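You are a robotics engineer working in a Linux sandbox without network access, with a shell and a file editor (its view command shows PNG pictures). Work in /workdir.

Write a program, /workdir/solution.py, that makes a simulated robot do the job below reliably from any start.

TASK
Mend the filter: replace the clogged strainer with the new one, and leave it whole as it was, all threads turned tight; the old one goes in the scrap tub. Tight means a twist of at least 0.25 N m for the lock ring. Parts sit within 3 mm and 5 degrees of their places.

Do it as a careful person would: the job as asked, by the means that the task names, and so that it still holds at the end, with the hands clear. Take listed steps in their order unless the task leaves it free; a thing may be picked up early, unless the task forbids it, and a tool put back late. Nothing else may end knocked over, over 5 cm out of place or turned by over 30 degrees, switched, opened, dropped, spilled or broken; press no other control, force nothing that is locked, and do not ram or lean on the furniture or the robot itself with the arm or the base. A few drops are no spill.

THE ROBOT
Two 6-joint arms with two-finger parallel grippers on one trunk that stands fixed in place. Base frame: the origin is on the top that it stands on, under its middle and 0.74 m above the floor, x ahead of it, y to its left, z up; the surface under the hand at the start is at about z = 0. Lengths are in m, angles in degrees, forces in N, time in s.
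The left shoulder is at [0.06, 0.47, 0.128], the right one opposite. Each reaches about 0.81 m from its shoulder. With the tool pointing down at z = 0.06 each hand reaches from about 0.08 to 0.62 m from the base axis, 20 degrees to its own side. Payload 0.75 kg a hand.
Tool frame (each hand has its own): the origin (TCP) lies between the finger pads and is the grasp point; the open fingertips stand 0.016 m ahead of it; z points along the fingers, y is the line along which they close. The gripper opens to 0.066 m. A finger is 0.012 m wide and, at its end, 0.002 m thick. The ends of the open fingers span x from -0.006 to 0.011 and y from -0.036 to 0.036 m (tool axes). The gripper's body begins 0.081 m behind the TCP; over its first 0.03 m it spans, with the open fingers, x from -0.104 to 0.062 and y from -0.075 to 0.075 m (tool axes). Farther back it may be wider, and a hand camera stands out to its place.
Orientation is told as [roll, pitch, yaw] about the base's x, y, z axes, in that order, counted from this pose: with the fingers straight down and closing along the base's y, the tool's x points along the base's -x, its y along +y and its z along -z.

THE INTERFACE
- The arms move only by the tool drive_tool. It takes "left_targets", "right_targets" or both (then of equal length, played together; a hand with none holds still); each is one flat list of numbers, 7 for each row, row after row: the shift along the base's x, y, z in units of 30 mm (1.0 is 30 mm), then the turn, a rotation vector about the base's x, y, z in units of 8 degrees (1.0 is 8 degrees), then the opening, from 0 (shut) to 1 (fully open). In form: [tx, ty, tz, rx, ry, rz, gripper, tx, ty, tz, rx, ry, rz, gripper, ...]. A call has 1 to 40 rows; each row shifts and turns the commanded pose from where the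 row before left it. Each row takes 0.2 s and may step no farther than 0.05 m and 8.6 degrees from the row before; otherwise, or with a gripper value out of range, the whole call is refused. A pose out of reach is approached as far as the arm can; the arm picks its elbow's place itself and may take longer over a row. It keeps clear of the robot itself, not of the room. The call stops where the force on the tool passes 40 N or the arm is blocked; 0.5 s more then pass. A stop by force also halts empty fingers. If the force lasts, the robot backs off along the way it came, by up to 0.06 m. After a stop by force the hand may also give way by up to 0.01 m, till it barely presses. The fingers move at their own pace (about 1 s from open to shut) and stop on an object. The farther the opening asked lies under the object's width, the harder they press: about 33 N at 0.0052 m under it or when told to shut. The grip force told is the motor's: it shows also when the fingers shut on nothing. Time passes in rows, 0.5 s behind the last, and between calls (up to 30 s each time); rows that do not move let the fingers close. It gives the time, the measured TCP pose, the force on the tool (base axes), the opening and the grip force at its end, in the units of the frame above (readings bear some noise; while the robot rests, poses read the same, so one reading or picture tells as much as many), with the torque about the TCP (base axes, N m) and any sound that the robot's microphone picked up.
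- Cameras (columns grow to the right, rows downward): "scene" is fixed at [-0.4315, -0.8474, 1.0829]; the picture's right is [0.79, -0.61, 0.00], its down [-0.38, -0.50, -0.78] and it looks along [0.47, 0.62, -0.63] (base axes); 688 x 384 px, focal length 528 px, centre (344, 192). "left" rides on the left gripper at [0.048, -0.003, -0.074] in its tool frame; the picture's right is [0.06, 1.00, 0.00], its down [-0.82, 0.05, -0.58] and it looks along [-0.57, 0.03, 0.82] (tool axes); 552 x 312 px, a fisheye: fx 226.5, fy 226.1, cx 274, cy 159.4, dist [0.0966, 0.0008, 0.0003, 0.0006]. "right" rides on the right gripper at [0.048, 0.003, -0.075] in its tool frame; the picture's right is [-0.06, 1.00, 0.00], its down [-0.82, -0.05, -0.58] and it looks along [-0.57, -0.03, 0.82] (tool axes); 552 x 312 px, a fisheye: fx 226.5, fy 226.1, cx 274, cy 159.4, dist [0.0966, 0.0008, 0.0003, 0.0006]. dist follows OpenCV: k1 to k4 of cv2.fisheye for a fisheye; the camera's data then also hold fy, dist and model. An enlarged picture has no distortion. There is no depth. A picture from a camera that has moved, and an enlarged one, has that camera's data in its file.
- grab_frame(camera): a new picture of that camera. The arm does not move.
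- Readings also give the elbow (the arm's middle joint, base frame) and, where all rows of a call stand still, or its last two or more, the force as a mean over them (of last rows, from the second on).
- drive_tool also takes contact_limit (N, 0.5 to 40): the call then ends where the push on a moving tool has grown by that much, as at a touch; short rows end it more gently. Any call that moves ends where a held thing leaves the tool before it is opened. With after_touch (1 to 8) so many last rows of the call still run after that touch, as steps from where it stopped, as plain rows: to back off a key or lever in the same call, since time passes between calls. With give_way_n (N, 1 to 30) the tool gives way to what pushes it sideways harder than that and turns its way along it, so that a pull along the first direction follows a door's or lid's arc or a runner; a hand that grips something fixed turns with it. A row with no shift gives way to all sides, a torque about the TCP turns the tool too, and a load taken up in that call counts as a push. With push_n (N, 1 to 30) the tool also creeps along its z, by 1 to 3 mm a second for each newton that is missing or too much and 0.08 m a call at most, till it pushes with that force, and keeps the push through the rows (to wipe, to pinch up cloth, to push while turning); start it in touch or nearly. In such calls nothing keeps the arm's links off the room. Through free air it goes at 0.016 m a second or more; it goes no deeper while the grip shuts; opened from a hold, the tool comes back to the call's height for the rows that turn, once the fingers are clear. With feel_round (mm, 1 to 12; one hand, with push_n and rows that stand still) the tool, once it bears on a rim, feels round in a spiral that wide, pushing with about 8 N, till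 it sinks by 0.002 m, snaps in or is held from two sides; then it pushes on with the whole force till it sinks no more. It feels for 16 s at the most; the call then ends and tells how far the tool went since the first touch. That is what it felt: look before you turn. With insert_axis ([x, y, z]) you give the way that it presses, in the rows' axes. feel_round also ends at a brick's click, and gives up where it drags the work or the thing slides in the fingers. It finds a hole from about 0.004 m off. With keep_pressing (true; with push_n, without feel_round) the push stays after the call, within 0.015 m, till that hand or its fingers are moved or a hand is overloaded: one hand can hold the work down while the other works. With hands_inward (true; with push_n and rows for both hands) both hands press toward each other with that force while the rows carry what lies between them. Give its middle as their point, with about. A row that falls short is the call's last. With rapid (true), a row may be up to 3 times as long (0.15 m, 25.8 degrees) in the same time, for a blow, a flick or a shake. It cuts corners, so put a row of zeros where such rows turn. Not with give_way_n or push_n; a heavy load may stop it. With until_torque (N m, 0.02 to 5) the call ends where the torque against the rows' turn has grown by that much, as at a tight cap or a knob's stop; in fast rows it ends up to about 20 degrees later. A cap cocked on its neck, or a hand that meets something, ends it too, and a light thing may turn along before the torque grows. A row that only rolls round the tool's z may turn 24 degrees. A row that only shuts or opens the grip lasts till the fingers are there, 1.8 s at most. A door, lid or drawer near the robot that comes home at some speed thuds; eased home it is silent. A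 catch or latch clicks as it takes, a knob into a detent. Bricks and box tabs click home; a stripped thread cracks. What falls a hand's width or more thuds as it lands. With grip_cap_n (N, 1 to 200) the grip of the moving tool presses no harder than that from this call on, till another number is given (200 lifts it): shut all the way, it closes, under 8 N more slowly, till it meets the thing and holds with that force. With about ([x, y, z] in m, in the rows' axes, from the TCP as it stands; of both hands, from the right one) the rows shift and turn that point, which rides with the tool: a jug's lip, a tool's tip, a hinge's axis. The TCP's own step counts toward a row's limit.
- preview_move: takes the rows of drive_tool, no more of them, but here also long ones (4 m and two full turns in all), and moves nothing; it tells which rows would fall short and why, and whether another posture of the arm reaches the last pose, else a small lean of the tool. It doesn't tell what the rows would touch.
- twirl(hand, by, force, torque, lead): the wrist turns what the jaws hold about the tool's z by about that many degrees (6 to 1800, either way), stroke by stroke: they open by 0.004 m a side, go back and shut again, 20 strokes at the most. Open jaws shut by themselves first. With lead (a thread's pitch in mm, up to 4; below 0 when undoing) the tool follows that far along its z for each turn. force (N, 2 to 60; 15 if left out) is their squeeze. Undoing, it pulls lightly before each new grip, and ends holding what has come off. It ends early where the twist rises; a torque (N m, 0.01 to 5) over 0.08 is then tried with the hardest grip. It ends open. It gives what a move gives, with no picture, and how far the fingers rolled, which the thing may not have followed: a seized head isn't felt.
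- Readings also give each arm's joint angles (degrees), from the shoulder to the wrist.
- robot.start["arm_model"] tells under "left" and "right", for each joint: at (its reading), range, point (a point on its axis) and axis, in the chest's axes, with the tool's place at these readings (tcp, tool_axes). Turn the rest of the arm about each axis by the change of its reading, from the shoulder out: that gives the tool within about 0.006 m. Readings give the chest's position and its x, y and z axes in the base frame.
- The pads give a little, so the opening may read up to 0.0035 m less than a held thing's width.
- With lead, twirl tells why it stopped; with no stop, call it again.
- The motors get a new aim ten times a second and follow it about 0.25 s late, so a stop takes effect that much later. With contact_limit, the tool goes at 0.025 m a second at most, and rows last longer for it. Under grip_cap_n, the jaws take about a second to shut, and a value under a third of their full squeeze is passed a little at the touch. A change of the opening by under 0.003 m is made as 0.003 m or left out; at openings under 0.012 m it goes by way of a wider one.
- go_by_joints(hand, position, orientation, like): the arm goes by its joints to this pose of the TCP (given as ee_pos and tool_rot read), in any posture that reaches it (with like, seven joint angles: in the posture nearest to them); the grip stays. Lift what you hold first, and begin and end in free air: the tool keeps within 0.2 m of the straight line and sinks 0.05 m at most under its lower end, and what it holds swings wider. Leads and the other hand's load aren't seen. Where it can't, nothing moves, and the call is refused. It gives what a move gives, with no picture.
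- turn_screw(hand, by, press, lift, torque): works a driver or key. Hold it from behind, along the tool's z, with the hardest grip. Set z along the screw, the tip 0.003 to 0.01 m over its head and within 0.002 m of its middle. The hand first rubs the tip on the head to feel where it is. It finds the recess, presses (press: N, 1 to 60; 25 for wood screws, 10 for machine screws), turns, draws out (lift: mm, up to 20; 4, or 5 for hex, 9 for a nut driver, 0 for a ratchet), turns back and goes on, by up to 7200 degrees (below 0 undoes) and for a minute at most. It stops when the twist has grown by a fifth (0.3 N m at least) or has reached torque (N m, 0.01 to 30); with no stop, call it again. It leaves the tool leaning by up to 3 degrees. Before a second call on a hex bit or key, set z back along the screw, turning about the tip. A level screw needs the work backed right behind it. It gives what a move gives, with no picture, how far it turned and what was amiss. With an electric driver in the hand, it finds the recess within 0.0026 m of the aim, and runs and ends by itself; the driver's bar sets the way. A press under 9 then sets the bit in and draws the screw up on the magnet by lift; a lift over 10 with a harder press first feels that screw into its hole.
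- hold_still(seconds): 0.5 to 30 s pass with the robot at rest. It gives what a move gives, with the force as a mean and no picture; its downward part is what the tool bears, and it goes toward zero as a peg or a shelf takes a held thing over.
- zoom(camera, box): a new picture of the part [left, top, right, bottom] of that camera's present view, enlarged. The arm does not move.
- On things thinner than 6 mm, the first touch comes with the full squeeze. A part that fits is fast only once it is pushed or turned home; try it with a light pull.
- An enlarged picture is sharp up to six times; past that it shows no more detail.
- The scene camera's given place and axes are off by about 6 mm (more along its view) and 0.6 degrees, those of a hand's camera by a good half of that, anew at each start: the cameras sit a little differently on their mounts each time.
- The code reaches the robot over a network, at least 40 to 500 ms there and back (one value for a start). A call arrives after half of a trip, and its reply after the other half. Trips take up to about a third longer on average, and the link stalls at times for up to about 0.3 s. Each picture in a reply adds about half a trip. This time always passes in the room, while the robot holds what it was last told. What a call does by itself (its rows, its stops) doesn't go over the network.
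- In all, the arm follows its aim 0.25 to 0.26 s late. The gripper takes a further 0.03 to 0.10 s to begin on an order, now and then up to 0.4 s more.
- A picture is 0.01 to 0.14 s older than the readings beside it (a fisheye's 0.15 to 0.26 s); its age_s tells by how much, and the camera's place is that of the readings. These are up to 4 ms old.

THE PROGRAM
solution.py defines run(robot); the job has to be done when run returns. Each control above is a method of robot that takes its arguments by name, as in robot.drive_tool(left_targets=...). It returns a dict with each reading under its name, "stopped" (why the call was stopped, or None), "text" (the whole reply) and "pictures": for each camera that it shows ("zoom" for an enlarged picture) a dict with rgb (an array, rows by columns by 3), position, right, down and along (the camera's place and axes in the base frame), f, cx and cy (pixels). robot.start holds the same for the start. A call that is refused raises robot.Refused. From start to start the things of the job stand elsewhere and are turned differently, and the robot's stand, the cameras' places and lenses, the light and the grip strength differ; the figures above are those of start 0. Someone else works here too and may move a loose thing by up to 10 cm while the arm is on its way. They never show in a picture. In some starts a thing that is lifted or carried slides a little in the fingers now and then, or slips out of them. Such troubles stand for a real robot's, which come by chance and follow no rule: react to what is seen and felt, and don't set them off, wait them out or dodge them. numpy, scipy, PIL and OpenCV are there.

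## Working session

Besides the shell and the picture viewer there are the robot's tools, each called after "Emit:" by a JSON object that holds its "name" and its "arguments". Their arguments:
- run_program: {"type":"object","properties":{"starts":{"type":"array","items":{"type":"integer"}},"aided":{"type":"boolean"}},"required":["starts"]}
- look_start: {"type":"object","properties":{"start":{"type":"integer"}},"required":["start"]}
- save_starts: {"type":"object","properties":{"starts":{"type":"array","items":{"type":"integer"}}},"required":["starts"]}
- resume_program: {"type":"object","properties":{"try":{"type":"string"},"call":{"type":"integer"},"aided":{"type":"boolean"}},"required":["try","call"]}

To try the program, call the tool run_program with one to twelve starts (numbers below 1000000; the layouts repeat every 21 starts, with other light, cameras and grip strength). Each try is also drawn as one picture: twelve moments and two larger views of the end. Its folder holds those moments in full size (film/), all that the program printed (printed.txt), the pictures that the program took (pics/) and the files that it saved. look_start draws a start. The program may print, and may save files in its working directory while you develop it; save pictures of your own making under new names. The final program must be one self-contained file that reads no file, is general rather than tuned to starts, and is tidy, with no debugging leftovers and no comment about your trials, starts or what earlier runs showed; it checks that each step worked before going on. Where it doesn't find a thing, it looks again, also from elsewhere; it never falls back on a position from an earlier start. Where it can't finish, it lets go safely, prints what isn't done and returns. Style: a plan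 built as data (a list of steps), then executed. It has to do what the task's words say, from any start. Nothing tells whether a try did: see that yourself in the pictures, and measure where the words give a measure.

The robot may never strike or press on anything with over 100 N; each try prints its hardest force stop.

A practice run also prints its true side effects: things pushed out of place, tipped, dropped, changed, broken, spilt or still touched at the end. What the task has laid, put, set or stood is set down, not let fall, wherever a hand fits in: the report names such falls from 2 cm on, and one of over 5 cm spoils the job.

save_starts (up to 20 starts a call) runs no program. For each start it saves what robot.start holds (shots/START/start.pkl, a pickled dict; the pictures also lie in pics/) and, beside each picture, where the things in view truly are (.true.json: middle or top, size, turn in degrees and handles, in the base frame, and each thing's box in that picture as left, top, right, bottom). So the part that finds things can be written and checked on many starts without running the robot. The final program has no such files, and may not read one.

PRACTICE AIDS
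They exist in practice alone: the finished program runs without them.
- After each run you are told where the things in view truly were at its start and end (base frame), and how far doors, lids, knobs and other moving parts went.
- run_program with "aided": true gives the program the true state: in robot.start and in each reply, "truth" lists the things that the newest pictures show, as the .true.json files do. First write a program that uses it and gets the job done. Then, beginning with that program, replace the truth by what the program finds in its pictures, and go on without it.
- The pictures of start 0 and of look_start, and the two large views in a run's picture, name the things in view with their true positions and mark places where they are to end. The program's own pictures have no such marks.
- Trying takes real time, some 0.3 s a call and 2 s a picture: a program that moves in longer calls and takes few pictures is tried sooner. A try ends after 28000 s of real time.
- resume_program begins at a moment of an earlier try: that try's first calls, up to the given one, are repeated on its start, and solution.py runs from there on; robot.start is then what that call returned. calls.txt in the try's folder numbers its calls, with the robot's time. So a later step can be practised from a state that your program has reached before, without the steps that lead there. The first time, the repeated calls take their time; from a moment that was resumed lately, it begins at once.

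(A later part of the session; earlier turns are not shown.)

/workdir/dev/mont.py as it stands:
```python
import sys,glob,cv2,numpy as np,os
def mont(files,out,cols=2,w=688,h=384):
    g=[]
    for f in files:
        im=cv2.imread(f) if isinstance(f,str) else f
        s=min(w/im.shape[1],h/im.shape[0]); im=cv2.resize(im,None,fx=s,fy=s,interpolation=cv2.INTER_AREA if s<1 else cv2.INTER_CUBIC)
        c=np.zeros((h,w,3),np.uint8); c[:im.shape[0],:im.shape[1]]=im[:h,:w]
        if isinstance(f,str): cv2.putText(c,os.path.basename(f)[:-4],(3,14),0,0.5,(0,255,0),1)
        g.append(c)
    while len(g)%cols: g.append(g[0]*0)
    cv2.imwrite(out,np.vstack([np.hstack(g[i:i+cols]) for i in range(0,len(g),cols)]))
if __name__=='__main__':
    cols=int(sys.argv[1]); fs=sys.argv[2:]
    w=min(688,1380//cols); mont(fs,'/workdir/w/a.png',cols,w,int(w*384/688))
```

```bash
cd /workdir && cat src/3sight.py src/5cell.py
```

```text
# --------------------------------------------------------------------------------------- sight

class Thing:
    """Solids with an uncertain pose, on the table or riding on another thing or a hand."""

    def __init__(self, belief, name, *solids):
        self.belief, self.name, self.solids = belief, name, solids
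        self.parent, self.base = None, None

    def put(self, pose, spread, parent=None):
        """Expect it at this pose of the parent's frame; spread is sideways, upward and tilt."""
        sideways, upward, tilt, *spin = spread
        self.parent, self.base = parent, pose
        self.belief.reset(self.name, [sideways, sideways, upward, tilt, tilt, sum(spin)])

    def hand_over(self, parent, spread):
        """Leave it where it is, but let it ride on another parent."""
        self.put(inverse(parent.pose()) @ self.pose() if parent else self.pose(), spread, parent)

    def pose(self, mean=None):
        own = self.base @ self.belief.offset(self.name, mean)
        return self.parent.pose(mean) @ own if self.parent else own

    def point(self, height=0.0):
        return carry(self.pose(), UP * height)

    def unknowns(self):
        return [self.name] + (self.parent.unknowns() if self.parent else [])

    def corners(self):
        return carry(self.pose(), np.vstack([solid.box for solid in self.solids]))


class View:
    """A picture with its lens; points and rays are in the camera's frame."""

    def __init__(self, picture):
        self.rgb = picture["rgb"]
        self.image = cv2.GaussianBlur(self.rgb.astype(np.float32), (0, 0), 1.0)
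        self.size = np.array(self.rgb.shape[1::-1])
        self.focal = np.array([picture["f"], picture.get("fy", picture["f"])])
        self.centre = np.array([picture["cx"], picture["cy"]])
        self.bend = picture["dist"] if picture.get("model") == "fisheye" else None
        axes = np.array([picture["right"], picture["down"], picture["along"]]).T
        self.told = frame(picture["position"], Rotation.from_matrix(axes).as_rotvec())

    def stretch(self, angle):
        return 1 + sum(k * angle ** (2 * i + 2) for i, k in enumerate(self.bend))

    def pixels(self, points):
        if self.bend is None:
            return points[:, :2] / np.maximum(points[:, 2:], 1e-3) * self.focal + self.centre
        angle = np.arctan2(np.linalg.norm(points[:, :2], axis=1, keepdims=True), points[:, 2:])
        return unit(points[:, :2]) * angle * self.stretch(angle) * self.focal + self.centre

    def rays(self, pixels):
        plane = (np.asarray(pixels, float) - self.centre) / self.focal
        if self.bend is None:
            return unit(np.c_[plane, np.ones(len(plane))])
        angle = radius = np.linalg.norm(plane, axis=1, keepdims=True)
        for _ in range(10):
            angle = radius / self.stretch(angle)
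        return np.c_[unit(plane) * np.sin(angle), np.cos(angle)]


def first_hits(solids, rays):
    """For each ray: the distance to the nearest solid, which solid, which face, which paint."""
    far = np.full(len(rays), np.inf)
    solid, face, paint = np.full(len(rays), -1), np.zeros(len(rays), int), np.zeros(len(rays), int)
    for index, (shape, pose) in enumerate(solids):
        middle = carry(pose, shape.box.mean(0))
        radius = np.linalg.norm(shape.box - shape.box.mean(0), axis=1).max()
        near = np.flatnonzero(middle @ middle - (rays @ middle) ** 2 < radius ** 2)
        if len(near):
            distance, which = shape.hit(inverse(pose)[:3, 3], rays[near] @ pose[:3, :3])
            nearer = distance < far[near]
            near, which = near[nearer], which[nearer]
            far[near], solid[near] = distance[nearer], index
            face[near], paint[near] = which, shape.paints[which]
    return far, solid, face, paint


class Outline:
    """The edges that some things should show in a view, and how the picture bears them out."""

    def __init__(self, view, camera, things, others, mean):
        self.view = view
        solids, found = [], []
        for owner, thing in enumerate(things + others):
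            pose = inverse(camera) @ thing.pose(mean)
            for shape in thing.solids:
                if owner < len(things):
                    far = np.linalg.norm(carry(pose, shape.box.mean(0)))
                    points, tangents = shape.edges(inverse(pose)[:3, 3], 7 * far / view.focal[0])
                    seen = carry(pose, points)
                    pixels = view.pixels(seen)
                    along = view.pixels(carry(pose, points + 1e-4 * tangents)) - pixels
                    shown = (seen[:, 2] > 0.02) & ((pixels > 4) & (pixels < view.size - 5)).all(1)
                    found.append([column[shown] for column in (
                        points, pixels, unit(along[:, ::-1] * [1, -1]), np.linalg.norm(seen, axis=1),
                        np.full(len(points), owner), np.full(len(points), len(solids)))])
                solids.append((shape, pose))
        points, pixels, normals, distance, owners, own = map(np.concatenate, zip(*found))
        rays = view.rays(np.vstack([pixels - 1.2 * normals, pixels + 1.2 * normals, pixels]))
        far, solid, face, paint = (column.reshape(3, -1) for column in first_hits(solids, rays))
        shown = ((far[2] > distance - 1.2 * MM) & (solid[:2] == own).any(0)
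                 & ((solid[0] != solid[1]) | (face[0] != face[1])))
        self.points, self.pixels, self.normals = points[shown], pixels[shown], normals[shown]
        self.owners = owners[shown]
        contrast = PAINT_COLOURS[paint[1][shown]] - PAINT_COLOURS[paint[0][shown]]
        self.strong = np.linalg.norm(contrast, axis=1) > 60
        self.contrast = unit(contrast)

    def across(self, camera, things, mean):
        """Where the edge points fall along their normals under another estimate."""
        poses = np.array([inverse(camera) @ thing.pose(mean) for thing in things])[self.owners]
        seen = np.einsum("nij,nj->ni", poses[:, :3, :3], self.points) + poses[:, :3, 3]
        return (self.view.pixels(seen) * self.normals).sum(1)

    def matches(self, reach):
        """How far off each edge is found along its normal, and how clear it is (0 to 1)."""
        steps = np.arange(-reach - 1, reach + 1.01, 0.5)
        grid = (self.pixels[:, None] + steps[:, None] * self.normals[:, None]).astype(np.float32)
        strip = cv2.remap(self.view.image, grid[..., 0], grid[..., 1], cv2.INTER_LINEAR,
                          borderMode=cv2.BORDER_REPLICATE)
        slope, steps = (strip[:, 4:] - strip[:, :-4]) / 2, steps[2:-2]
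        size, signed = np.linalg.norm(slope, axis=2), (slope * self.contrast[:, None]).sum(2)
        edge = np.where(self.strong[:, None], 0.7 * signed + 0.3 * size, 0.7 * size)
        left, middle, right = edge[:, :-2], edge[:, 1:-1], edge[:, 2:]
        peak, steps = (middle >= left) & (middle > right), steps[1:-1]
        merit = peak * np.sqrt(np.clip(middle, 0, 40)) / (1 + (steps / (0.7 * reach)) ** 2)
        best = np.arange(len(merit)), merit.argmax(1)
        bend = np.minimum(left[best] - 2 * middle[best] + right[best], -1e-6)
        fine = 0.25 * np.clip((left[best] - right[best]) / bend, -1, 1)
        return steps[best[1]] + fine, peak[best] * np.clip((middle[best] - 2) / 8, 0, 1)

    def best_shift(self, reach):
        """The shift of the whole outline that lays it on the most edges."""
        image = cv2.GaussianBlur(self.view.image, (0, 0), 1.5)
        slopes = [np.pad(cv2.Sobel(image, -1, *order, scale=1 / 8), ((reach,), (reach,), (0,)))
                  for order in ((1, 0), (0, 1))]
        votes = np.zeros((reach + 1, reach + 1), np.float32)
        for i in range(0, len(self.pixels), max(1, len(self.pixels) // 250)):
            u, v = np.round(self.pixels[i]).astype(int)
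            window = np.s_[v:v + 2 * reach + 1:2, u:u + 2 * reach + 1:2]
            slope = slopes[0][window] * self.normals[i, 0] + slopes[1][window] * self.normals[i, 1]
            edge = slope @ self.contrast[i] if self.strong[i] else np.linalg.norm(slope, axis=2) / 2
            votes += np.clip(edge, 0, 10)
        row, column = np.unravel_index(cv2.GaussianBlur(votes, (0, 0), 1).argmax(), votes.shape)
        return 2.0 * np.array([column, row]) - reach

    def support(self):
        """The share of the outline that the picture shows where it is expected."""
        if len(self.pixels) < 15:
            return 0.0
        off, clear = self.matches(3)
        return np.average((np.abs(off) < 1.5) & (clear > 0.2), weights=0.25 + self.strong)


def fit(belief, view, arm, things, others, good, tries):
    """Lay the things' outlines on the picture; the belief takes the result if it is good."""
    slots = belief.free(arm.camera_unknowns() + [n for thing in things for n in thing.unknowns()])
    prior, spread = belief.mean[slots], belief.cov[np.ix_(slots, slots)]
    firmness = np.linalg.inv(spread)

    def with_values(values):
        mean = belief.mean.copy()
        mean[slots] = values
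        return mean

    def outline_at(values):
        mean = with_values(values)
        return Outline(view, arm.camera(mean), things, others, mean)

    def across(outline, values):
        mean = with_values(values)
        return outline.across(arm.camera(mean), things, mean)

    def refine(values, search):
        for reach in ((0, 14, 10) if search else ()) + (7, 5, 3, 3, 2):
            outline = outline_at(values)
            if len(outline.pixels) < 15:
                return 0.0, 0.0, values, spread
            here = across(outline, values)
            slope = np.array([across(outline, values + 1e-3 * step) - here
                              for step in np.eye(len(slots))]).T / 1e-3
            if reach:
                off, clear = outline.matches(reach)
            else:
                doubt = np.sqrt(((slope @ spread) * slope).sum(1).mean())
                off = outline.normals @ outline.best_shift(int(np.clip(3.5 * doubt, 12, 160)))
            change = np.zeros(len(slots))
            for _ in range(5):
                weight = (clear / (1 + ((off - slope @ change) / (0.35 * reach)) ** 2) ** 2 / reach ** 2
                          if reach else np.full(len(off), 1e-2))
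                normal = (slope.T * weight) @ slope + firmness
                change = np.linalg.solve(normal, slope.T @ (weight * off) + firmness @ (prior - values))
            values = values + change
        support = outline_at(values).support()
        surprise = (values - prior) @ firmness @ (values - prior)
        return support - 0.002 * surprise, support, values, np.linalg.inv(normal)

    draws = np.random.default_rng(0).multivariate_normal(prior, spread, tries)
    results = []
    for values, search in [(prior, False), (prior, True)] + [(draw, True) for draw in draws]:
        results.append(refine(values, search))
        merit, support, values, cov = max(results, key=lambda result: result[0])
        if merit > good + 0.15 and len(results) > 1:
            break
    if merit > good:
        belief.condition(slots, values, cov)
    return merit


# ------------------------------------------------------------------------------- the workplace

USUAL_BOX = [150, 20, 400, 160]


class Cell:
    """Both arms and all that is known of the things around them."""

    def __init__(self, robot):
        self.robot, self.belief = robot, Belief()
        self.left, self.right = (Arm(robot, self.belief, side) for side in ("left", "right"))
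        self.things = []

    def add(self, name, *solids):
        self.things.append(Thing(self.belief, name, *solids))
        return self.things[-1]

    def picture(self, arm, points=None):
        """An enlarged picture of the hand's camera, round the points or between the fingers."""
        box = USUAL_BOX
        if points is not None:
            pixels = arm.lens.pixels(carry(inverse(arm.camera()), points))
            low = np.clip(pixels.min(0) - 6, 0, arm.lens.size - 40)
            box = [int(x) for x in (*low, *np.clip(pixels.max(0) + 6, low + 40, arm.lens.size))]
        return View(self.robot.zoom(camera=arm.side, box=box)["pictures"]["zoom"])

    def see(self, arm, view, things, good=0.5, tries=3):
        """Whether the view shows the things; if it does, what is known of them is updated."""
        others = [t for t in self.things if t.base is not None] + arm.fingers
        others = [t for t in others if t not in things]
        return fit(self.belief, view, arm, things, others, good, tries) > good
```

```bash
cd /workdir && cat src/4arm.py dev/dbg.py dev/build.sh dev/off.py
```

```text
# ---------------------------------------------------------------------------------------- arms

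JOINTS = [0, 1, 3, 4, 5, 6]
FULL_OPENING = 0.066
SERVO_SAG = np.array([0, 0.15, 0.11, 0.1, 0.15, 0]) * DEG
SERVO_PLAY = np.array([0.25, 0.45, 0.42, 0.08, 0.08, 0.25]) * DEG
SLACK = [0.5 * MM] * 3 + [0.3 * DEG] * 3


class Finger:
    """A finger as the hand's camera sees it."""

    def __init__(self, arm, side):
        self.arm, self.side, self.solids = arm, side, FINGERS[side]

    def pose(self, mean=None):
        return self.arm.pose(mean) @ frame((0, self.side * self.arm.opening / 2, 0))

    def unknowns(self):
        return []


class Arm:
    """An arm's kinematics, the errors of its readings, and moves that allow for soft joints."""

    def __init__(self, robot, belief, side):
        self.robot, self.belief, self.side = robot, belief, side
        model, chest = robot.start["arm_model"][side], np.array(robot.start["chest position"])
        self.home = np.array(model["at"])[JOINTS] * DEG
        self.limits = np.array(model["range"])[JOINTS] * DEG
        self.pivots = np.array(model["point"])[JOINTS] + chest
        self.axes = unit(np.array(model["axis"])[JOINTS])
        self.rest = frame(model["tcp"] + chest,
                          Rotation.from_matrix(np.array(model["tool_axes"]).T).as_rotvec())
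        self.shoulder = self.pivots[1]
        belief.reset(side + " joints", np.array([1.2, 1.2, 1.5, 2.5, 2.5, 2.5]) * DEG)
        belief.reset(side + " give", np.array([0, 0.1, 0.15, 0, 0.5, 0]) * DEG)
        belief.reset(side + " slack", SLACK)
        belief.reset(side + " mount", [2.3 * MM, 2.3 * MM, 4.2 * MM] + [0.3 * DEG] * 3)
        self.fingers = [Finger(self, 1), Finger(self, -1)]
        self.told, self.known = None, {}
        self.read(robot.start)
        self.lens = View(robot.start["pictures"][side])
        self.mount = inverse(self.told) @ self.lens.told
        self.grip, self.play = 1.0, SERVO_PLAY.copy()
        self.resync()

    # Kinematics

    def chain(self, angles):
        """The tool's pose and the joints' axes and pivots at these angles."""
        link, axes, pivots = np.eye(4), np.zeros((6, 3)), np.zeros((6, 3))
        for i, angle in enumerate(angles - self.home):
            axes[i], pivots[i] = link[:3, :3] @ self.axes[i], carry(link, self.pivots[i])
            joint = frame(turn=self.axes[i] * angle)
            joint[:3, 3] = self.pivots[i] - joint[:3, :3] @ self.pivots[i]
            link = link @ joint
        return link @ self.rest, axes, pivots

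    def solve(self, pose, angles):
        """The joint angles for a pose, nearest to the given ones, and whether they reach it."""
        for _ in range(30):
            tool, axes, pivots = self.chain(angles)
            error = gap(tool, pose)
            if np.abs(error).max() < 2e-5:
                break
            jacobian = np.vstack([np.cross(axes, tool[:3, 3] - pivots).T, axes.T])
            step = np.linalg.solve(jacobian.T @ jacobian + 1e-5 * np.eye(6), jacobian.T @ error)
            angles = np.clip(angles + step * min(1, 0.4 / np.abs(step).max()), *self.limits.T)
        return angles, np.abs(error).max() < 5e-4

    def load(self, angles):
        """The torque of the arm's own weight on each joint."""
        tool, axes, pivots = self.chain(angles)
        masses = [(2, 0.8, pivots[1] + pivots[2]), (3, 0.8, pivots[2] + pivots[4]),
                  (6, 1.1, pivots[4] + tool[:3, 3])]
        return sum((np.arange(6) < joints) * (np.cross(ends / 2 - pivots, -9.81 * mass * UP) * axes).sum(1)
                   for joints, mass, ends in masses)

    def bearing(self, point):
        return heading(point - self.shoulder)

    # Where the hand truly is

    def read(self, reply):
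        before = self.told
        turn = Rotation.from_euler("xyz", reply[self.side + "_tool_rot"], degrees=True)
        self.told = frame(reply[self.side + "_ee_pos"], turn.as_rotvec()) @ TOOL_DOWN
        self.angles = self.solve(self.told, np.array(reply[self.side + "_joint angles"])[JOINTS] * DEG)[0]
        self.weight, self.known = self.load(self.angles), {}
        self.opening = reply[self.side + "_opening"]
        self.force = np.array(reply.get(self.side + "_mean force", reply[self.side + "_force"]))
        self.torque = np.array(reply[self.side + "_ft_torque"])
        if before is not None:
            way = np.linalg.norm(gap(before, self.told) * [1, 1, 1, 0.15, 0.15, 0.15])
            self.belief.fade(self.side + " slack", np.exp(-way / 0.1))

    def misreading(self, weight, mean=None):
        value = self.belief.value
        return value(self.side + " joints", mean) + value(self.side + " give", mean) * weight

    def pose(self, mean=None):
        error = self.misreading(self.weight, mean)
        key = error.tobytes()
            self.known[key] = self.chain(self.angles + error)[0]
        return self.known[key] @ self.belief.offset(self.side + " slack", mean)

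    def unknowns(self):
        return [self.side + name for name in (" joints", " give", " slack")]

    def camera(self, mean=None):
        return self.pose(mean) @ self.mount @ self.belief.offset(self.side + " mount", mean)

    def camera_unknowns(self):
        return self.unknowns() + [self.side + " mount"]

    def readings_for(self, pose, angles):
        """The joint readings at which the hand truly has this pose, and whether it can."""
        error = self.misreading(self.load(angles))
        true, reached = self.solve(pose @ inverse(self.belief.offset(self.side + " slack")), angles + error)
        return true - self.misreading(self.load(true - error)), reached

    # Moves

    def resync(self):
        """Take the motors' aim to be where it just holds the arm."""
        self.strain, self.drift = np.zeros(6), np.zeros(6)
        self.aim = self.chain(self.angles - SERVO_SAG * self.weight)[0]

    def call(self, control, **arguments):
        reply = getattr(self.robot, control)(**arguments)
        self.read(reply)
        return reply

    def drive(self, waypoints, free=True, grip=None, rest=1, **options):
        """Lead the joints through readings, each pulled through its friction; returns the stop."""
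        self.grip = self.grip if grip is None else grip
        rows, before = [], self.angles
        for angles in waypoints:
            self.strain = np.clip(self.strain + 12 * (angles - before), -self.play, self.play)
            centre, before = angles + self.strain, angles
            aim = self.chain(centre - SERVO_SAG * self.load(angles) - self.drift)[0]
            step = gap(self.aim, aim)
            parts = int(max(np.linalg.norm(step[:3]) / 0.048, np.linalg.norm(step[3:]) / (8.4 * DEG))) + 1
            rows += [[*step[:3] / 0.03 / parts, *step[3:] / (8 * DEG) / parts, self.grip]] * parts
            self.aim = aim
        rows += [[0] * 6 + [self.grip]] * rest
        for first in range(0, len(rows), 40):
            targets = [float(value) for row in rows[first:first + 40] for value in row]
            reply = self.call("drive_tool", **{self.side + "_targets": targets}, **options)
            if reply["stopped"]:
                self.resync()
                return reply["stopped"]
        if waypoints:
            strain = centre - self.angles
            self.strain = np.clip(strain, -self.play, self.play)
            if free:
                self.drift = self.drift + self.strain - strain
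        return None

    def line(self, start, end, angles, speed):
        """Joint readings along a straight line, eased at both ends; the wrist rolls the way it can."""
        shift, tip = end[:3, 3] - start[:3, 3], swing(start[:3, 2], end[:3, 2])
        roll = heading((inverse(moved(start, turn=tip)) @ end)[:3, 0])
        for roll in (roll, roll - np.sign(roll) * 2 * np.pi):
            length = max(np.linalg.norm(shift), np.hypot(np.linalg.norm(tip), roll) / (220 * DEG)) / speed
            shares, waypoints = np.linspace(0, 1, int(1.25 * length) + 2)[1:], [angles]
            for share in shares - 0.4 * np.sin(2 * np.pi * shares) / (2 * np.pi):
                pose = moved(start, share * shift, share * tip) @ frame(turn=UP * share * roll)
                readings, reached = self.readings_for(pose, waypoints[-1])
                if not reached:
                    break
                waypoints.append(readings)
            else:
                return waypoints[1:]
        raise Trouble(f"the {self.side} arm cannot reach there")

    def route(self, poses, speed=0.03):
        waypoints = [self.angles]
        for start, end in zip([self.pose(), *poses], poses):
            waypoints += self.line(start, end, waypoints[-1], speed)
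        return waypoints[1:]

    def go(self, *poses, speed=0.03, **options):
        return self.drive(self.route(poses, speed), **options)

    def settle(self, pose, tip=(0, 0, 0), within=0.6 * MM, tries=6):
        """Nudge the joints till a point that rides on the hand is where the pose has it."""
        for _ in range(tries):
            miss = np.linalg.norm(carry(pose, tip) - carry(self.pose(), tip))
            if miss < within and np.linalg.norm(gap(self.pose(), pose)[3:]) < 0.6 * DEG:
                return
            before = self.angles
            wanted = self.readings_for(pose, before)[0] - before
            wanted[np.abs(wanted) < np.array([0.04, 0.04, 0.05, 0.08, 0.08, 0.3]) * DEG] = 0
            turning = (wanted != 0) & (np.sign(wanted) * self.strain < 0.5 * self.play)
            self.strain = np.where(wanted != 0, np.sign(wanted) * self.play, self.strain)
            self.drive([before + wanted * 0.5, before + wanted])
            short = (wanted - (self.angles - before)) * np.sign(wanted)
            stuck = (wanted != 0) & (np.abs(self.angles - before) < 0.25 * np.abs(wanted))
            more = np.clip(0.35 * short * turning + 0.15 * SERVO_PLAY * stuck, -0.3 * self.play, 0.4 * self.play)
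            more = np.clip(self.play + more, 0.3 * SERVO_PLAY, 4 * SERVO_PLAY) - self.play
            self.play = self.play + more
            self.strain, self.drift = (x + more * np.sign(wanted) for x in (self.strain, self.drift))

    def set_fingers(self, opening, **options):
        return self.drive([], grip=min(1.0, opening / FULL_OPENING), **options)


# ---- development aids
import pickle, time, json
np.set_printoptions(precision=4, suppress=True, linewidth=170)
def say(*a):
    with open('out.txt','a') as f: print(*a,file=f)
class Log:
    def __init__(s,robot):
        s.r=robot; s.start=robot.start; s.Refused=robot.Refused; s.log=[('start',{},s.strip(robot.start))]; s.truth={}; s.npic=0; s.take(robot.start)
    def take(s,r):
        for t in r.get('truth') or []:
            if 'centre' in t: s.truth[t['name']]=t
    def strip(s,r):
        d={k:v for k,v in r.items() if k!='pictures'}
        d['pictures']={c:{k:v for k,v in p.items() if k!='rgb'} for c,p in r.get('pictures',{}).items()}
        return d
    def __getattr__(s,n):
        f=getattr(s.r,n)
        def g(**kw):
            r=f(**kw); s.log.append((n,kw,s.strip(r))); s.take(r); s.last=r
            extra=[l for l in r['text'].split('\n') if not l.startswith(('left_','right_','time_s','chest','head','left joints','right joints'))]
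            if n not in('zoom','grab_frame') and (r.get('stopped') or extra): say('   #',len(s.log)-1,n,r.get('stopped'),extra)
            return r
        return g
    def save(s): pickle.dump(s.log,open('log.pkl','wb'))
def draw(view,o):
    im=view.rgb[:,:,::-1].copy()
    if len(o.pixels):
        off,cl=o.matches(3)
        for p,a,b in zip(o.pixels,off,cl): cv2.circle(im,tuple(np.round(p*16).astype(int)),16,(0,255,0) if abs(a)<1.5 and b>.2 else (255,0,255),-1,cv2.LINE_AA,4)
    return im
_fit=fit; DBG={'n':0,'save':True,'rb':None}
def fit(belief,view,arm,things,others,good,tries):
    t=time.time(); rel=lambda: inverse(arm.pose())@things[0].pose(); a=rel()
    m=_fit(belief,view,arm,things,others,good,tries); d=gap(a,rel()); DBG['n']+=1
    call=len(DBG['rb'].log)-1 if DBG['rb'] else 0
    say(f"  fit{DBG['n']} call{call}",arm.side,[getattr(t,'name','finger') for t in things],f'{m:.2f}','OK' if m>good else 'FAIL','moved',(d[:3]*1e3).round(1),(d[3:5]/DEG).round(1),f'{time.time()-t:.1f}s')
    if DBG['save']:
        im=draw(view,Outline(view,arm.camera(),things,others,belief.mean)); cv2.putText(im,f"{DBG['n']} {m:.2f}",(5,540),0,0.8,(255,255,255),2); cv2.imwrite(f"fit{DBG['n']:03d}.jpg",im,[1,88])
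    return m
def state(arm,tag,goal=None):
    P=arm.pose(); e='' if goal is None else f"miss {(gap(goal,P)[:3]*1e3).round(1)} {(gap(goal,P)[3:]/DEG).round(1)}"
    say(f"[{len(arm.robot.log)-1}] {tag} {arm.side} p",(P[:3,3]*1e3).round(1),e,'F',arm.force.round(1),'T',arm.torque.round(2),'o',round(arm.opening*1e3,1))
def tr(rb,*names):
    say('   truth',' | '.join(f"{n} {t['centre']} y{t['yaw']:.0f} t{t['tilt']}" for n,t in rb.truth.items() if any(k in n for k in names)))
class Pk(pickle.Pickler):
    def persistent_id(s,o):
        if isinstance(o,Log): return ('robot',)
        if isinstance(o,type) and globals().get(o.__name__) is o: return ('g',o.__name__)
        if isinstance(o,(Lathe,Block)):
            for k,v in globals().items():
                if v is o: return ('g',k)
        return None
def ckpt(C,name=''):
    n=len(C.robot.log)-1+DBG.get('base',0)
    with open(f'ck{n}.pkl','wb') as f: Pk(f).dump((C,C.robot.truth))
    say('CKPT',name,'call',n)
def restore(rb,run,n):
    import glob
    class U(pickle.Unpickler):
        def persistent_load(s,p): return rb if p[0]=='robot' else globals()[p[1]]
    C,t=U(open(glob.glob(f'/workdir/runs/{run:03d}_*/ck{n}.pkl')[0],'rb')).load(); DBG['base']=n; rb.truth={**t,**rb.truth}
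    return C
def setup(rb):
    C=Cell(rb); T=rb.truth; c=T['filter canister']
    can=C.add('can',CANISTER); can.put(frame([*c['centre'][:2],0]),[.002,0,0])
    P=[can]
    for n,s,z in (('ring',RING,101.8),('lid',LID,116.2),('mag',MAGNET,50)):
        t=C.add(n,s); t.put(frame([0,0,z*MM]),[0,0,0],can); P.append(t)
    return C,P
def cube(c,r,z0,z1): return np.array([[c[0]+x,c[1]+y,z] for x in(-r,r) for y in(-r,r) for z in(z0,z1)])
_call=Arm.call; DBG['servo']=[]
def _c(self,control,**kw):
    r=_call(self,control,**kw)
    DBG['servo'].append(dict(n=len(self.robot.log)-1,side=self.side,aim=self.aim.copy(),angles=self.angles.copy(),F=self.force.copy(),T=self.torque.copy(),stopped=r['stopped'],opening=self.opening))
    pickle.dump(DBG['servo'],open('servo.pkl','wb'))
    return r
Arm.call=_c
def yaws(rb): return [rb.truth[n]['yaw'] for n in ('filter canister','lock ring')],rb.truth['filter canister']['centre'],rb.truth['filter canister']['tilt']
def board(C):
    b=C.robot.truth['service board']
    bd=C.add('board',PLATE); bd.put(frame([*b['centre'][:2],0],UP*(b['yaw']+90)*DEG),[.002,0,0,1*DEG]); B=[bd]
    for n,s,xy in (('wide',WIDE_SOCKET,(58.3,58.5)),('narrow',NARROW_SOCKET,(60,-60)),('stub',STUB,(-56,52.5))):
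        t=C.add(n,s); t.put(frame([xy[0]*MM,xy[1]*MM,0]),[.001,0,0],bd); B.append(t)
    return B
#!/bin/bash
cd /workdir; if [ -z "$1" ]; then cat src/*.py > solution.py; else cat src/*.py dev/dbg.py "$@" > solution.py; fi; python3 -m py_compile solution.py
import sys,glob,os; sys.path.insert(0,'/workdir/dev')
from mont import mont
exec(''.join(open(f).read() for f in sorted(glob.glob('/workdir/src/*.py'))+['/workdir/dev/dbg.py']))
def say(*a): print(*a)
DBG['save']=False
def loadpic(f):
    p=json.load(open(f[:-4]+'.json')); p['rgb']=cv2.imread(f)[:,:,::-1].copy(); return p
class Fake:
    def __init__(s,run):
        s.log=pickle.load(open(run+'/log.pkl','rb')); s.start=dict(s.log[0][2]); s.start['pictures']={c:loadpic(f'{run}/pics/000_{c}.png') for c in ('left','right','scene')}
        files=sorted(glob.glob(run+'/pics/*.png'))[3:]; s.shots=[]; last=dict(s.log[0][2]); k=0
        for i,(n,kw,d) in enumerate(s.log[1:],1):
            last={**last,**d}
            if n in('zoom','grab_frame'): s.shots.append(dict(file=files[k],h=kw['camera'],r=last,call=i)); k+=1
        s.truth={t['name']:t for t in s.log[0][2].get('truth',[]) if 'centre' in t}
```

```bash
cd /workdir && cat dev/e13.py dev/e12.py dev/e11.py dev/e10.py dev/m.py dev/mont.py dev/last.sh w/lay.py; ls runs; ls runs/018_start1/pics; nproc; free -g
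```

```text
def run(robot):
    rb=Log(robot); DBG['rb']=rb
    try:
        C=Cell(rb); L,R=C.left,C.right; rng=np.random.default_rng(0)
        def look(A,x,y,f,z=0.29,lean=-15):
            A.go(tool_pose([x,y,z],f*DEG,lean*DEG),speed=0.04); rb.grab_frame(camera=A.side)
        look(R,0.24,-0.22,55); C.picture(R)
        look(L,0.18,0.19,-65); C.picture(L)
        look(L,0.22,0.10,-65,0.27,-5)
        look(R,0.10,-0.22,80); look(R,0.30,-0.14,55,0.27,-5)
        t=rb.truth['strainer']; s=np.array(t['centre'])
        if t['tilt']>45:
            for da in (0,180):
                for sg in (0,):
                    f=(t['yaw']+da)*DEG
                    try:
                        R.go(tool_pose([s[0],s[1],0.25],R.bearing(s)),speed=0.04)
                        for k in (0,90):
                            R.go(tool_pose([s[0],s[1],0.22]-0.06*level(f+k*DEG),f+k*DEG),speed=0.04); C.picture(R,cube(s,0.07,0,0.04))
                    except Trouble as e: say(e)
        p=tool_pose([0.2,-0.06,0.25],0); R.go(p)
        for k in range(14):
            d=rng.normal(size=3)*[0.002,0.002,0.002]*(1+4*(k%3==0)); g=moved(p,d); R.go(g,speed=0.015); state(R,'small',g)
    finally: rb.save()
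def run(robot):
    rb=Log(robot); DBG['rb']=rb
    try:
        C=restore(rb,14,116); L,R=C.left,C.right; can,ring,lid,mag=P=C.things[:4]
        c=np.array([.130,.021,0]); a=L.bearing(c); b=R.bearing(c)
        for t in (ring,lid,mag): t.base=None
        B=board(C); bd,wide,narrow,stub=B
        n=narrow.point(); f=R.bearing(n)
        R.go(tool_pose(n-0.07*level(f)+UP*0.27,f)); C.see(R,C.picture(R),B,0.3); tr(rb,'red','lid')
        n=narrow.point(); g=tool_pose(n+UP*0.175,f); R.go(g); R.settle(g); C.picture(R); tr(rb,'red','lid'); say(n)
        g=tool_pose(n+UP*0.105,f); R.go(g,speed=0.01,contact_limit=6,free=False); state(R,'down',g); C.picture(R); tr(rb,'red','lid')
        R.set_fingers(0.066); R.go(tool_pose(n+UP*0.18,f)); C.picture(R); tr(rb,'red','lid','ring')
        R.go(tool_pose(n+UP*0.25,f),tool_pose(c-0.11*level(b)+UP*0.22,b,65*DEG))
        def over(z,lean=0): return tool_pose(c+UP*z,a,lean)@frame((-0.0025,0,0))
        L.set_fingers(0.045); L.go(over(0.154),speed=0.015); L.settle(over(0.154)); C.picture(L); L.set_fingers(0,grip_cap_n=15); state(L,'sheath')
        L.go(over(0.18),over(0.275),speed=0.02); state(L,'up'); C.picture(L); C.picture(R,cube(c,0.02,0.15,0.28)); C.picture(R,cube(c,0.02,0.14,0.19)); C.picture(R,cube(c,0.02,0.23,0.28)); tr(rb,'sheath','clog')
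        t=np.array([.112,.2,0]); L.go(tool_pose(t+UP*0.275,a),tool_pose(t+UP*0.13,a)); C.picture(R,cube(c,0.025,0.1,0.135)); L.set_fingers(0.066)
        L.go(tool_pose(t+UP*0.2,a),over(0.2)); C.picture(L,cube(c,0.025,0.1,0.135))
        L.go(over(0.136),speed=0.015); L.settle(over(0.136)); C.picture(L); L.set_fingers(0,grip_cap_n=15); state(L,'old')
        L.go(over(0.16),over(0.27),speed=0.02); state(L,'up'); C.picture(L); C.picture(R,cube(c,0.02,0.14,0.27)); C.picture(R,cube(c,0.025,0.10,0.17)); tr(rb,'sheath','clog')
        L.go(tool_pose([.15,.14,.25],a,-20*DEG)); 
        C.picture(R,carry(L.pose(),cube([0,0],0.025,0.0,0.13)))
        for back,z,lean in ((0.07,0.18,45),(0.03,0.19,20),(-0.03,0.18,0)):
            R.go(tool_pose(c-back*level(b)+UP*z,b,lean*DEG)); C.picture(R,cube(c,0.03,0.10,0.12)); tr(rb,'canister')
        ckpt(C)
    finally: rb.save()
def run(robot):
    rb=Log(robot); DBG['rb']=rb
    try:
        C,P=setup(rb); L,R=C.left,C.right; can,ring,lid,mag=P
        c=can.point(); a=L.bearing(c); b=R.bearing(c)
        R.go(tool_pose([.22,-.3,.3],b,10*DEG))
        g=tool_pose(c-0.06*level(a)+UP*0.25,a); L.go(g)
        v=C.picture(L); C.see(L,v,L.fingers,0.7,6); C.see(L,v,P)
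        def over(z,roll=0): return tool_pose(can.point(z),a+roll*DEG)
        L.go(over(0.195)); C.see(L,C.picture(L),P)
        L.go(over(0.15)); C.see(L,C.picture(L),P)
        L.go(over(0.123),speed=0.015); L.settle(over(0.123)); C.see(L,C.picture(L),P)
        L.set_fingers(0); state(L,'shut'); ckpt(C)
        def rows(shift=(0,0,0),roll=0,n=2):
            L.aim=moved(L.aim,shift,UP*roll*DEG)
            L.call('drive_tool',left_targets=[float(x) for x in [*np.array(shift)/0.03/n,0,0,roll/8/n,0]*n+[0]*7*2])
        for k in range(8):
            rows(roll=2); state(L,f'roll{2*k+2}'); C.picture(L); say(yaws(rb))
        for k in range(4):
            rows(roll=-4); state(L,f'back'); C.picture(L); say(yaws(rb))
        for k in range(4):
            rows(shift=-UP*0.004); state(L,f'push'); C.picture(L); say(yaws(rb))
        for k in range(8):
            rows(roll=2.5); state(L,f'roll{2.5*k+2.5}'); C.picture(L); say(yaws(rb))
    finally: rb.save()
def run(robot):
    rb=Log(robot); DBG['rb']=rb
    try:
        C=restore(rb,13,94); L,R=C.left,C.right; can,ring,lid,mag=P=C.things
        c=np.array([.129,.020,0]); a=L.bearing(c); b=R.bearing(c)
        L.resync(); L.set_fingers(0.066); p=L.pose()
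        L.go(moved(p,UP*0.045-0.012*level(a)),speed=0.015)
        L.go(tool_pose(c-0.09*level(a)+UP*0.18,a,70*DEG)); state(L,'obs')
        C.picture(L,cube(c,0.035,0.09,0.27)); C.picture(L,cube(c,0.025,0.10,0.16)); tr(rb,'canister','sheath','clogged','lid','red','ring')
        p=R.pose(); tip=carry(p,[0,0,0.1])
        g=moved(p,UP*0.012); R.go(g,speed=0.015,free=False)
        g=moved(g,UP*0.012,-level(b+90*DEG)*5*DEG,about=tip); R.go(g,speed=0.015)
        C.picture(L,cube(c,0.035,0.09,0.28)); C.picture(L,cube(c,0.02,0.14,0.18));  tr(rb,'canister','sheath','clogged','lid','red','ring')
        R.go(tool_pose([.14,-0.05,.28],b-90*DEG)); state(R,'away')
        C.picture(L,cube([.14,-0.05],0.03,0.16,0.3));  tr(rb,'canister','sheath','clogged','lid','red','ring')
        R.go(tool_pose([.2,-0.14,.28],b-90*DEG)); state(R,'away')
        C.picture(L,cube(c,0.025,0.10,0.16))
        for back,z,lean in ((0.06,0.2,40),(0.03,0.22,15),(0.0,0.2,0),(-0.045,0.2,0)):
            L.go(tool_pose(c-back*level(a)+UP*z,a,lean*DEG)); C.picture(L,cube(c,0.025,0.10,0.16)); tr(rb,'canister','sheath','clogged')
        L.go(tool_pose(c+UP*0.2,a))
        ckpt(C)
    finally: rb.save()
import sys,glob; sys.path.insert(0,'/workdir/dev')
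from mont import mont
run=sorted(glob.glob(f'/workdir/runs/{int(sys.argv[1]):03d}_*'))[0]; cols=int(sys.argv[2])
fs=[f for i in sys.argv[3:] for f in sorted(glob.glob(f'{run}/pics/{int(i):03d}_*.png'))]
w=min(552,1380//cols); mont(fs,'/workdir/w/a.png',cols,w,w)
import sys,glob,cv2,numpy as np,os
def mont(files,out,cols=2,w=688,h=384):
    g=[]
    for f in files:
        im=cv2.imread(f) if isinstance(f,str) else f
        s=min(w/im.shape[1],h/im.shape[0]); im=cv2.resize(im,None,fx=s,fy=s,interpolation=cv2.INTER_AREA if s<1 else cv2.INTER_CUBIC)
        c=np.zeros((h,w,3),np.uint8); c[:im.shape[0],:im.shape[1]]=im[:h,:w]
        if isinstance(f,str): cv2.putText(c,os.path.basename(f)[:-4],(3,14),0,0.5,(0,255,0),1)
        g.append(c)
    while len(g)%cols: g.append(g[0]*0)
    cv2.imwrite(out,np.vstack([np.hstack(g[i:i+cols]) for i in range(0,len(g),cols)]))
if __name__=='__main__':
    cols=int(sys.argv[1]); fs=sys.argv[2:]
    w=min(688,1380//cols); mont(fs,'/workdir/w/a.png',cols,w,int(w*384/688))
#!/bin/bash
cd /workdir; d=$(ls -d runs/* | tail -1); echo $d; cat $d/out.txt | cut -c1-260; ls $d/pics | grep png | sed 's/_zoom.png//' | tr '\n' ' '
import json,glob,numpy as np,cv2
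def load(s):
    T={}
    for f in glob.glob(f'shots/{s}/pics/*.true.json'):
        for t in json.load(open(f))['things']:
            if 'centre' in t: T[t['name']]=t
    return T
def rect(t):
    a=np.radians(t['yaw']); R=np.array([[np.cos(a),-np.sin(a)],[np.sin(a),np.cos(a)]]); h=np.array(t['size'][:2])/2
    return np.array([t['centre'][:2]+R@(h*[x,y]) for x,y in((1,1),(-1,1),(-1,-1),(1,-1))])
ims=[]
for s in range(20):
    T=load(s); im=np.full((330,250,3),255,np.uint8)
    P=lambda p:(int(20+p[0]*330),int(165-p[1]*330))
    c=np.array(T['filter canister']['centre'][:2]) if 'filter canister' in T else np.array(T['red magnet']['centre'][:2])
    out=f"{s:2d} c{c} rL{np.hypot(*(c-[.06,.47])):.2f} rR{np.hypot(*(c-[.06,-.47])):.2f}"
    for n,col in (('scrap tub',(0,200,220)),('service board',(120,90,60)),('filter canister',(0,0,0)),('strainer',(0,160,0)),('leaflet',(180,180,180))):
        if n in T:
            r=rect(T[n]); cv2.polylines(im,[np.array([P(p) for p in r])],True,col,1,cv2.LINE_AA)
            if n!='filter canister': out+=f" {n[:7]} d{-cv2.pointPolygonTest((r*1000).astype(np.float32),tuple(c*1000),True):.0f}"
            else: out+=f" yaw{T[n]['yaw']:.0f}"
    for y in (.47,-.47): cv2.line(im,P([.06,y]),P(c),(0,0,255),1,cv2.LINE_AA)
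    cv2.circle(im,P([0,0]),12,(0,0,0),1); cv2.putText(im,str(s),(200,320),0,.6,(0,0,0),1); ims.append(im); print(out)
ims.append(im*0+255)
cv2.imwrite('w/a.png',np.vstack([np.hstack(ims[i:i+7]) for i in range(0,21,7)]))
002_start5
003_start5
004_start16
005_start11
005_start15
005_start4
006_start0
007_start0
008_start0
009_start0
010_start0
011_start0
012_start0
013_start0
014_start0
015_start5
015_start7
016_start0
018_start1
018_start10
018_start12
018_start14
018_start16
018_start18
018_start2
018_start23
018_start3
018_start36
018_start64
018_start9
000_left.json
000_left.png
000_right.json
000_right.png
000_scene.json
000_scene.png
002_right.json
002_right.png
003_zoom.json
003_zoom.png
006_left.json
006_left.png
007_zoom.json
007_zoom.png
009_left.json
009_left.png
012_right.json
012_right.png
014_right.json
014_right.png
018_zoom.json
018_zoom.png
021_zoom.json
021_zoom.png
026_zoom.json
026_zoom.png
029_zoom.json
029_zoom.png
2
               total        used        free      shared  buff/cache   available
Mem:               3           0           3           0           0           3
Swap:              0           0           0
```

```bash
cd /workdir && cat runs/018_start1/out.txt; python3 w/lay.py 2>&1 | head -40
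```

```text
[24] small right p [202.2 -62.6 256.3] miss [ 0.9 -1.3 -0.1] [ 0.  -0.1  0.2] F [-2.3 -4.9 -3.5] T [ 0.03 -0.07 -0.05] o 65.9
[25] small right p [201.7 -60.7 252.7] miss [1.5 0.4 2. ] [ 0.1 -0.1  0.2] F [1.3 1.9 2.1] T [-0.04 -0.06  0.11] o 65.9
[26] small right p [202.8 -57.2 247.9] miss [ 0.2  0.9 -0.7] [ 0.2 -0.1  0.1] F [0.3 0.  1.6] T [-0.06 -0.03  0.07] o 65.9
[27] small right p [185.7 -66.2 245.8] miss [-1.6  0.  -4.6] [-0.6  0.4  0.3] F [0.6 4.8 1.5] T [ 0.03 -0.01  0.03] o 65.9
[28] small right p [195.4 -62.2 246.1] miss [ 0.1 -1.8 -1.4] [-0.3  0.3 -0.3] F [-1.5 -4.2 -2.7] T [ 0.01 -0.05 -0.09] o 65.9
[29] small right p [199.8 -60.5 249.7] miss [1.3 0.6 0.3] [ 0.2 -0.1 -0.3] F [-1.3  0.5  0.8] T [-0.02 -0.05 -0.06] o 65.9
[30] small right p [203.7 -50.8 248.5] miss [-0.4 -1.2 -0.2] [-0.   0.   0.1] F [-2.4 -5.4 -3.4] T [ 0.02  0.01 -0.04] o 65.9
[31] small right p [203.  -59.1 249.4] miss [ 0.3  2.2 -1.3] [-0.4  0.1  0.1] F [0.9 5.5 2.7] T [-0.03  0.04 -0.05] o 65.9
[32] small right p [202.3 -60.3 248.7] miss [ 0.5 -0.5  0.2] [ 0.  -0.2  0.1] F [1.8 3.2 1.3] T [0.   0.01 0.05] o 65.9
[33] small right p [190.1 -65.1 252.3] miss [-0.7 -0.5  0.1] [ 0.1 -0.2  0.2] F [1.2 4.7 1. ] T [-0.03  0.    0.06] o 65.9
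[34] small right p [197.6 -62.  251.7] miss [-0.4 -1.6  2. ] [ 0.3  0.2 -0.2] F [-2.4 -5.6 -2.4] T [ 0.02 -0.09 -0.07] o 65.9
[35] small right p [201.3 -59.8 250.8] miss [ 0.2 -0.2  0.1] [ 0.1  0.3 -0.2] F [-1.4 -4.1 -1.9] T [ 0.07 -0.01 -0.1 ] o 65.9
[36] small right p [194.5 -61.  257.4] miss [ 1.   0.3 -0.4] [-0.1 -0.2 -0. ] F [ 0.6  1.6 -0.2] T [-0.04  0.03  0.  ] o 65.9
[37] small right p [204.7 -63.2 254.3] miss [ 1.7 -0.7  1.3] [ 0.2 -0.2 -0.2] F [0.9 2.  2. ] T [-0.03  0.   -0.07] o 65.9
 0 c[0.129 0.023] rL0.45 rR0.50 scrap t d142 service d165 yaw-78 straine d235 leaflet d174
 1 c[0.254 0.066] rL0.45 rR0.57 scrap t d120 service d162 yaw-108 straine d272 leaflet d173
 2 c[0.291 0.056] rL0.47 rR0.57 scrap t d160 service d158 yaw-81 straine d253 leaflet d236
 3 c[0.257 0.055] rL0.46 rR0.56 scrap t d113 service d153 yaw-93 straine d305 leaflet d180
 4 c[0.222 0.054] rL0.45 rR0.55 scrap t d116 service d185 yaw-91 straine d281 leaflet d176
 5 c[0.281 0.09 ] rL0.44 rR0.60 scrap t d133 service d216 yaw-99 straine d323 leaflet d215
 6 c[0.199 0.03 ] rL0.46 rR0.52 scrap t d105 service d168 yaw-88 straine d298 leaflet d169
 7 c[ 0.304 -0.009] rL0.54 rR0.52 scrap t d189 service d164 yaw-79 straine d315 leaflet d195
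 8 c[0.28 0.07] rL0.46 rR0.58 scrap t d125 service d176 yaw-95 straine d275 leaflet d258
 9 c[0.273 0.076] rL0.45 rR0.59 scrap t d130 service d166 yaw-94 straine d233 leaflet d175
10 c[ 0.212 -0.009] rL0.50 rR0.49 scrap t d131 service d153 yaw-109 straine d244 leaflet d123
11 c[0.185 0.019] rL0.47 rR0.50 scrap t d126 service d160 yaw-100 straine d229 leaflet d180
12 c[0.186 0.079] rL0.41 rR0.56 scrap t d115 service d213 yaw-86 straine d335 leaflet d145
13 c[0.139 0.024] rL0.45 rR0.50 scrap t d124 service d177 yaw-102 straine d309 leaflet d201
14 c[0.317 0.078] rL0.47 rR0.61 scrap t d157 service d180 yaw-76 straine d221 leaflet d171
15 c[0.27  0.091] rL0.43 rR0.60 scrap t d116 service d215 yaw-91 straine d354 leaflet d173
16 c[0.223 0.004] rL0.49 rR0.50 scrap t d125 service d160 yaw-92 straine d178 leaflet d212
17 c[0.234 0.041] rL0.46 rR0.54 scrap t d117 service d193 yaw-96 straine d277 leaflet d140
18 c[0.245 0.008] rL0.50 rR0.51 scrap t d123 service d155 yaw-73 straine d87 leaflet d197
19 c[0.199 0.066] rL0.43 rR0.55 scrap t d117 service d191 yaw-80 straine d294 leaflet d210
```

View /workdir/w/a.png

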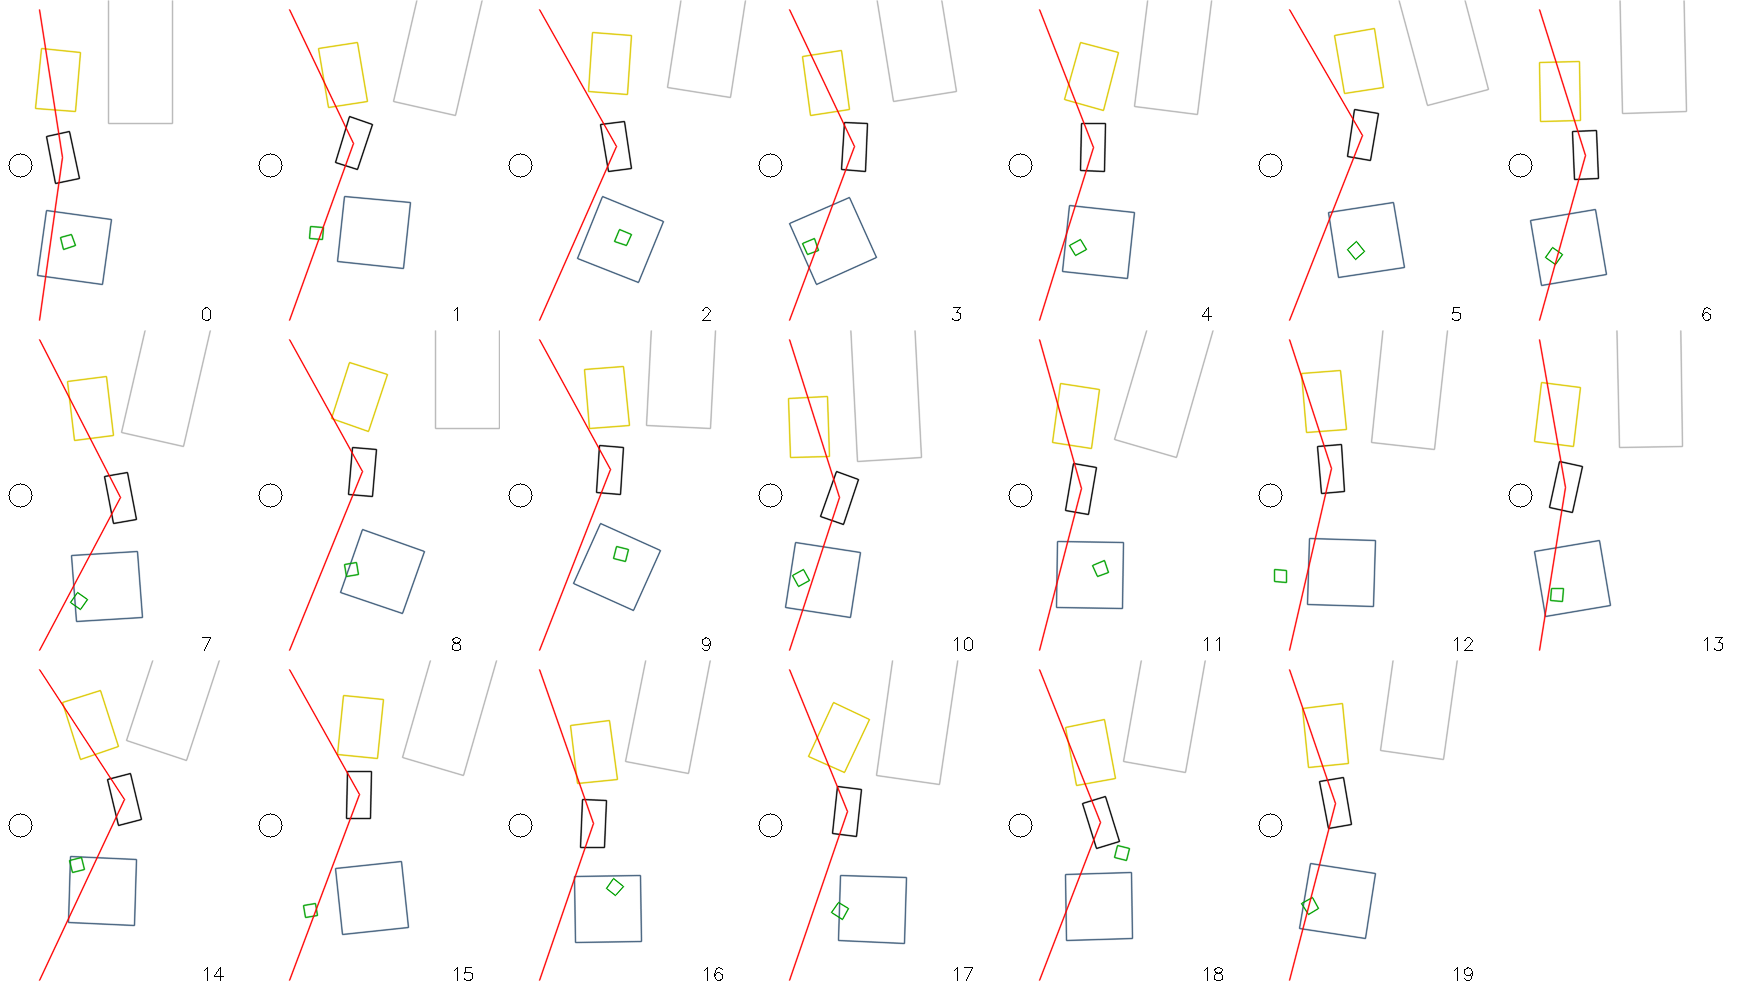

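```bash
cd /workdir && python3 - <<'E'
import sys,glob; sys.path.insert(0,'dev')
from mont import mont
fs=[]
for s in (1,12,18):
    fs+=sorted(glob.glob(f'runs/018_start{s}/pics/*zoom.png'))[2:6]
mont(fs,'w/b.png',4,345,345)
fs=[]
for s in (1,16,18,23):
    fs+=[f for f in sorted(glob.glob(f'runs/018_start{s}/pics/*.png'))[3:] if 'zoom' not in f][:3]
mont(fs,'w/c.png',3,460,260)
E
```

```text
(no output)
```

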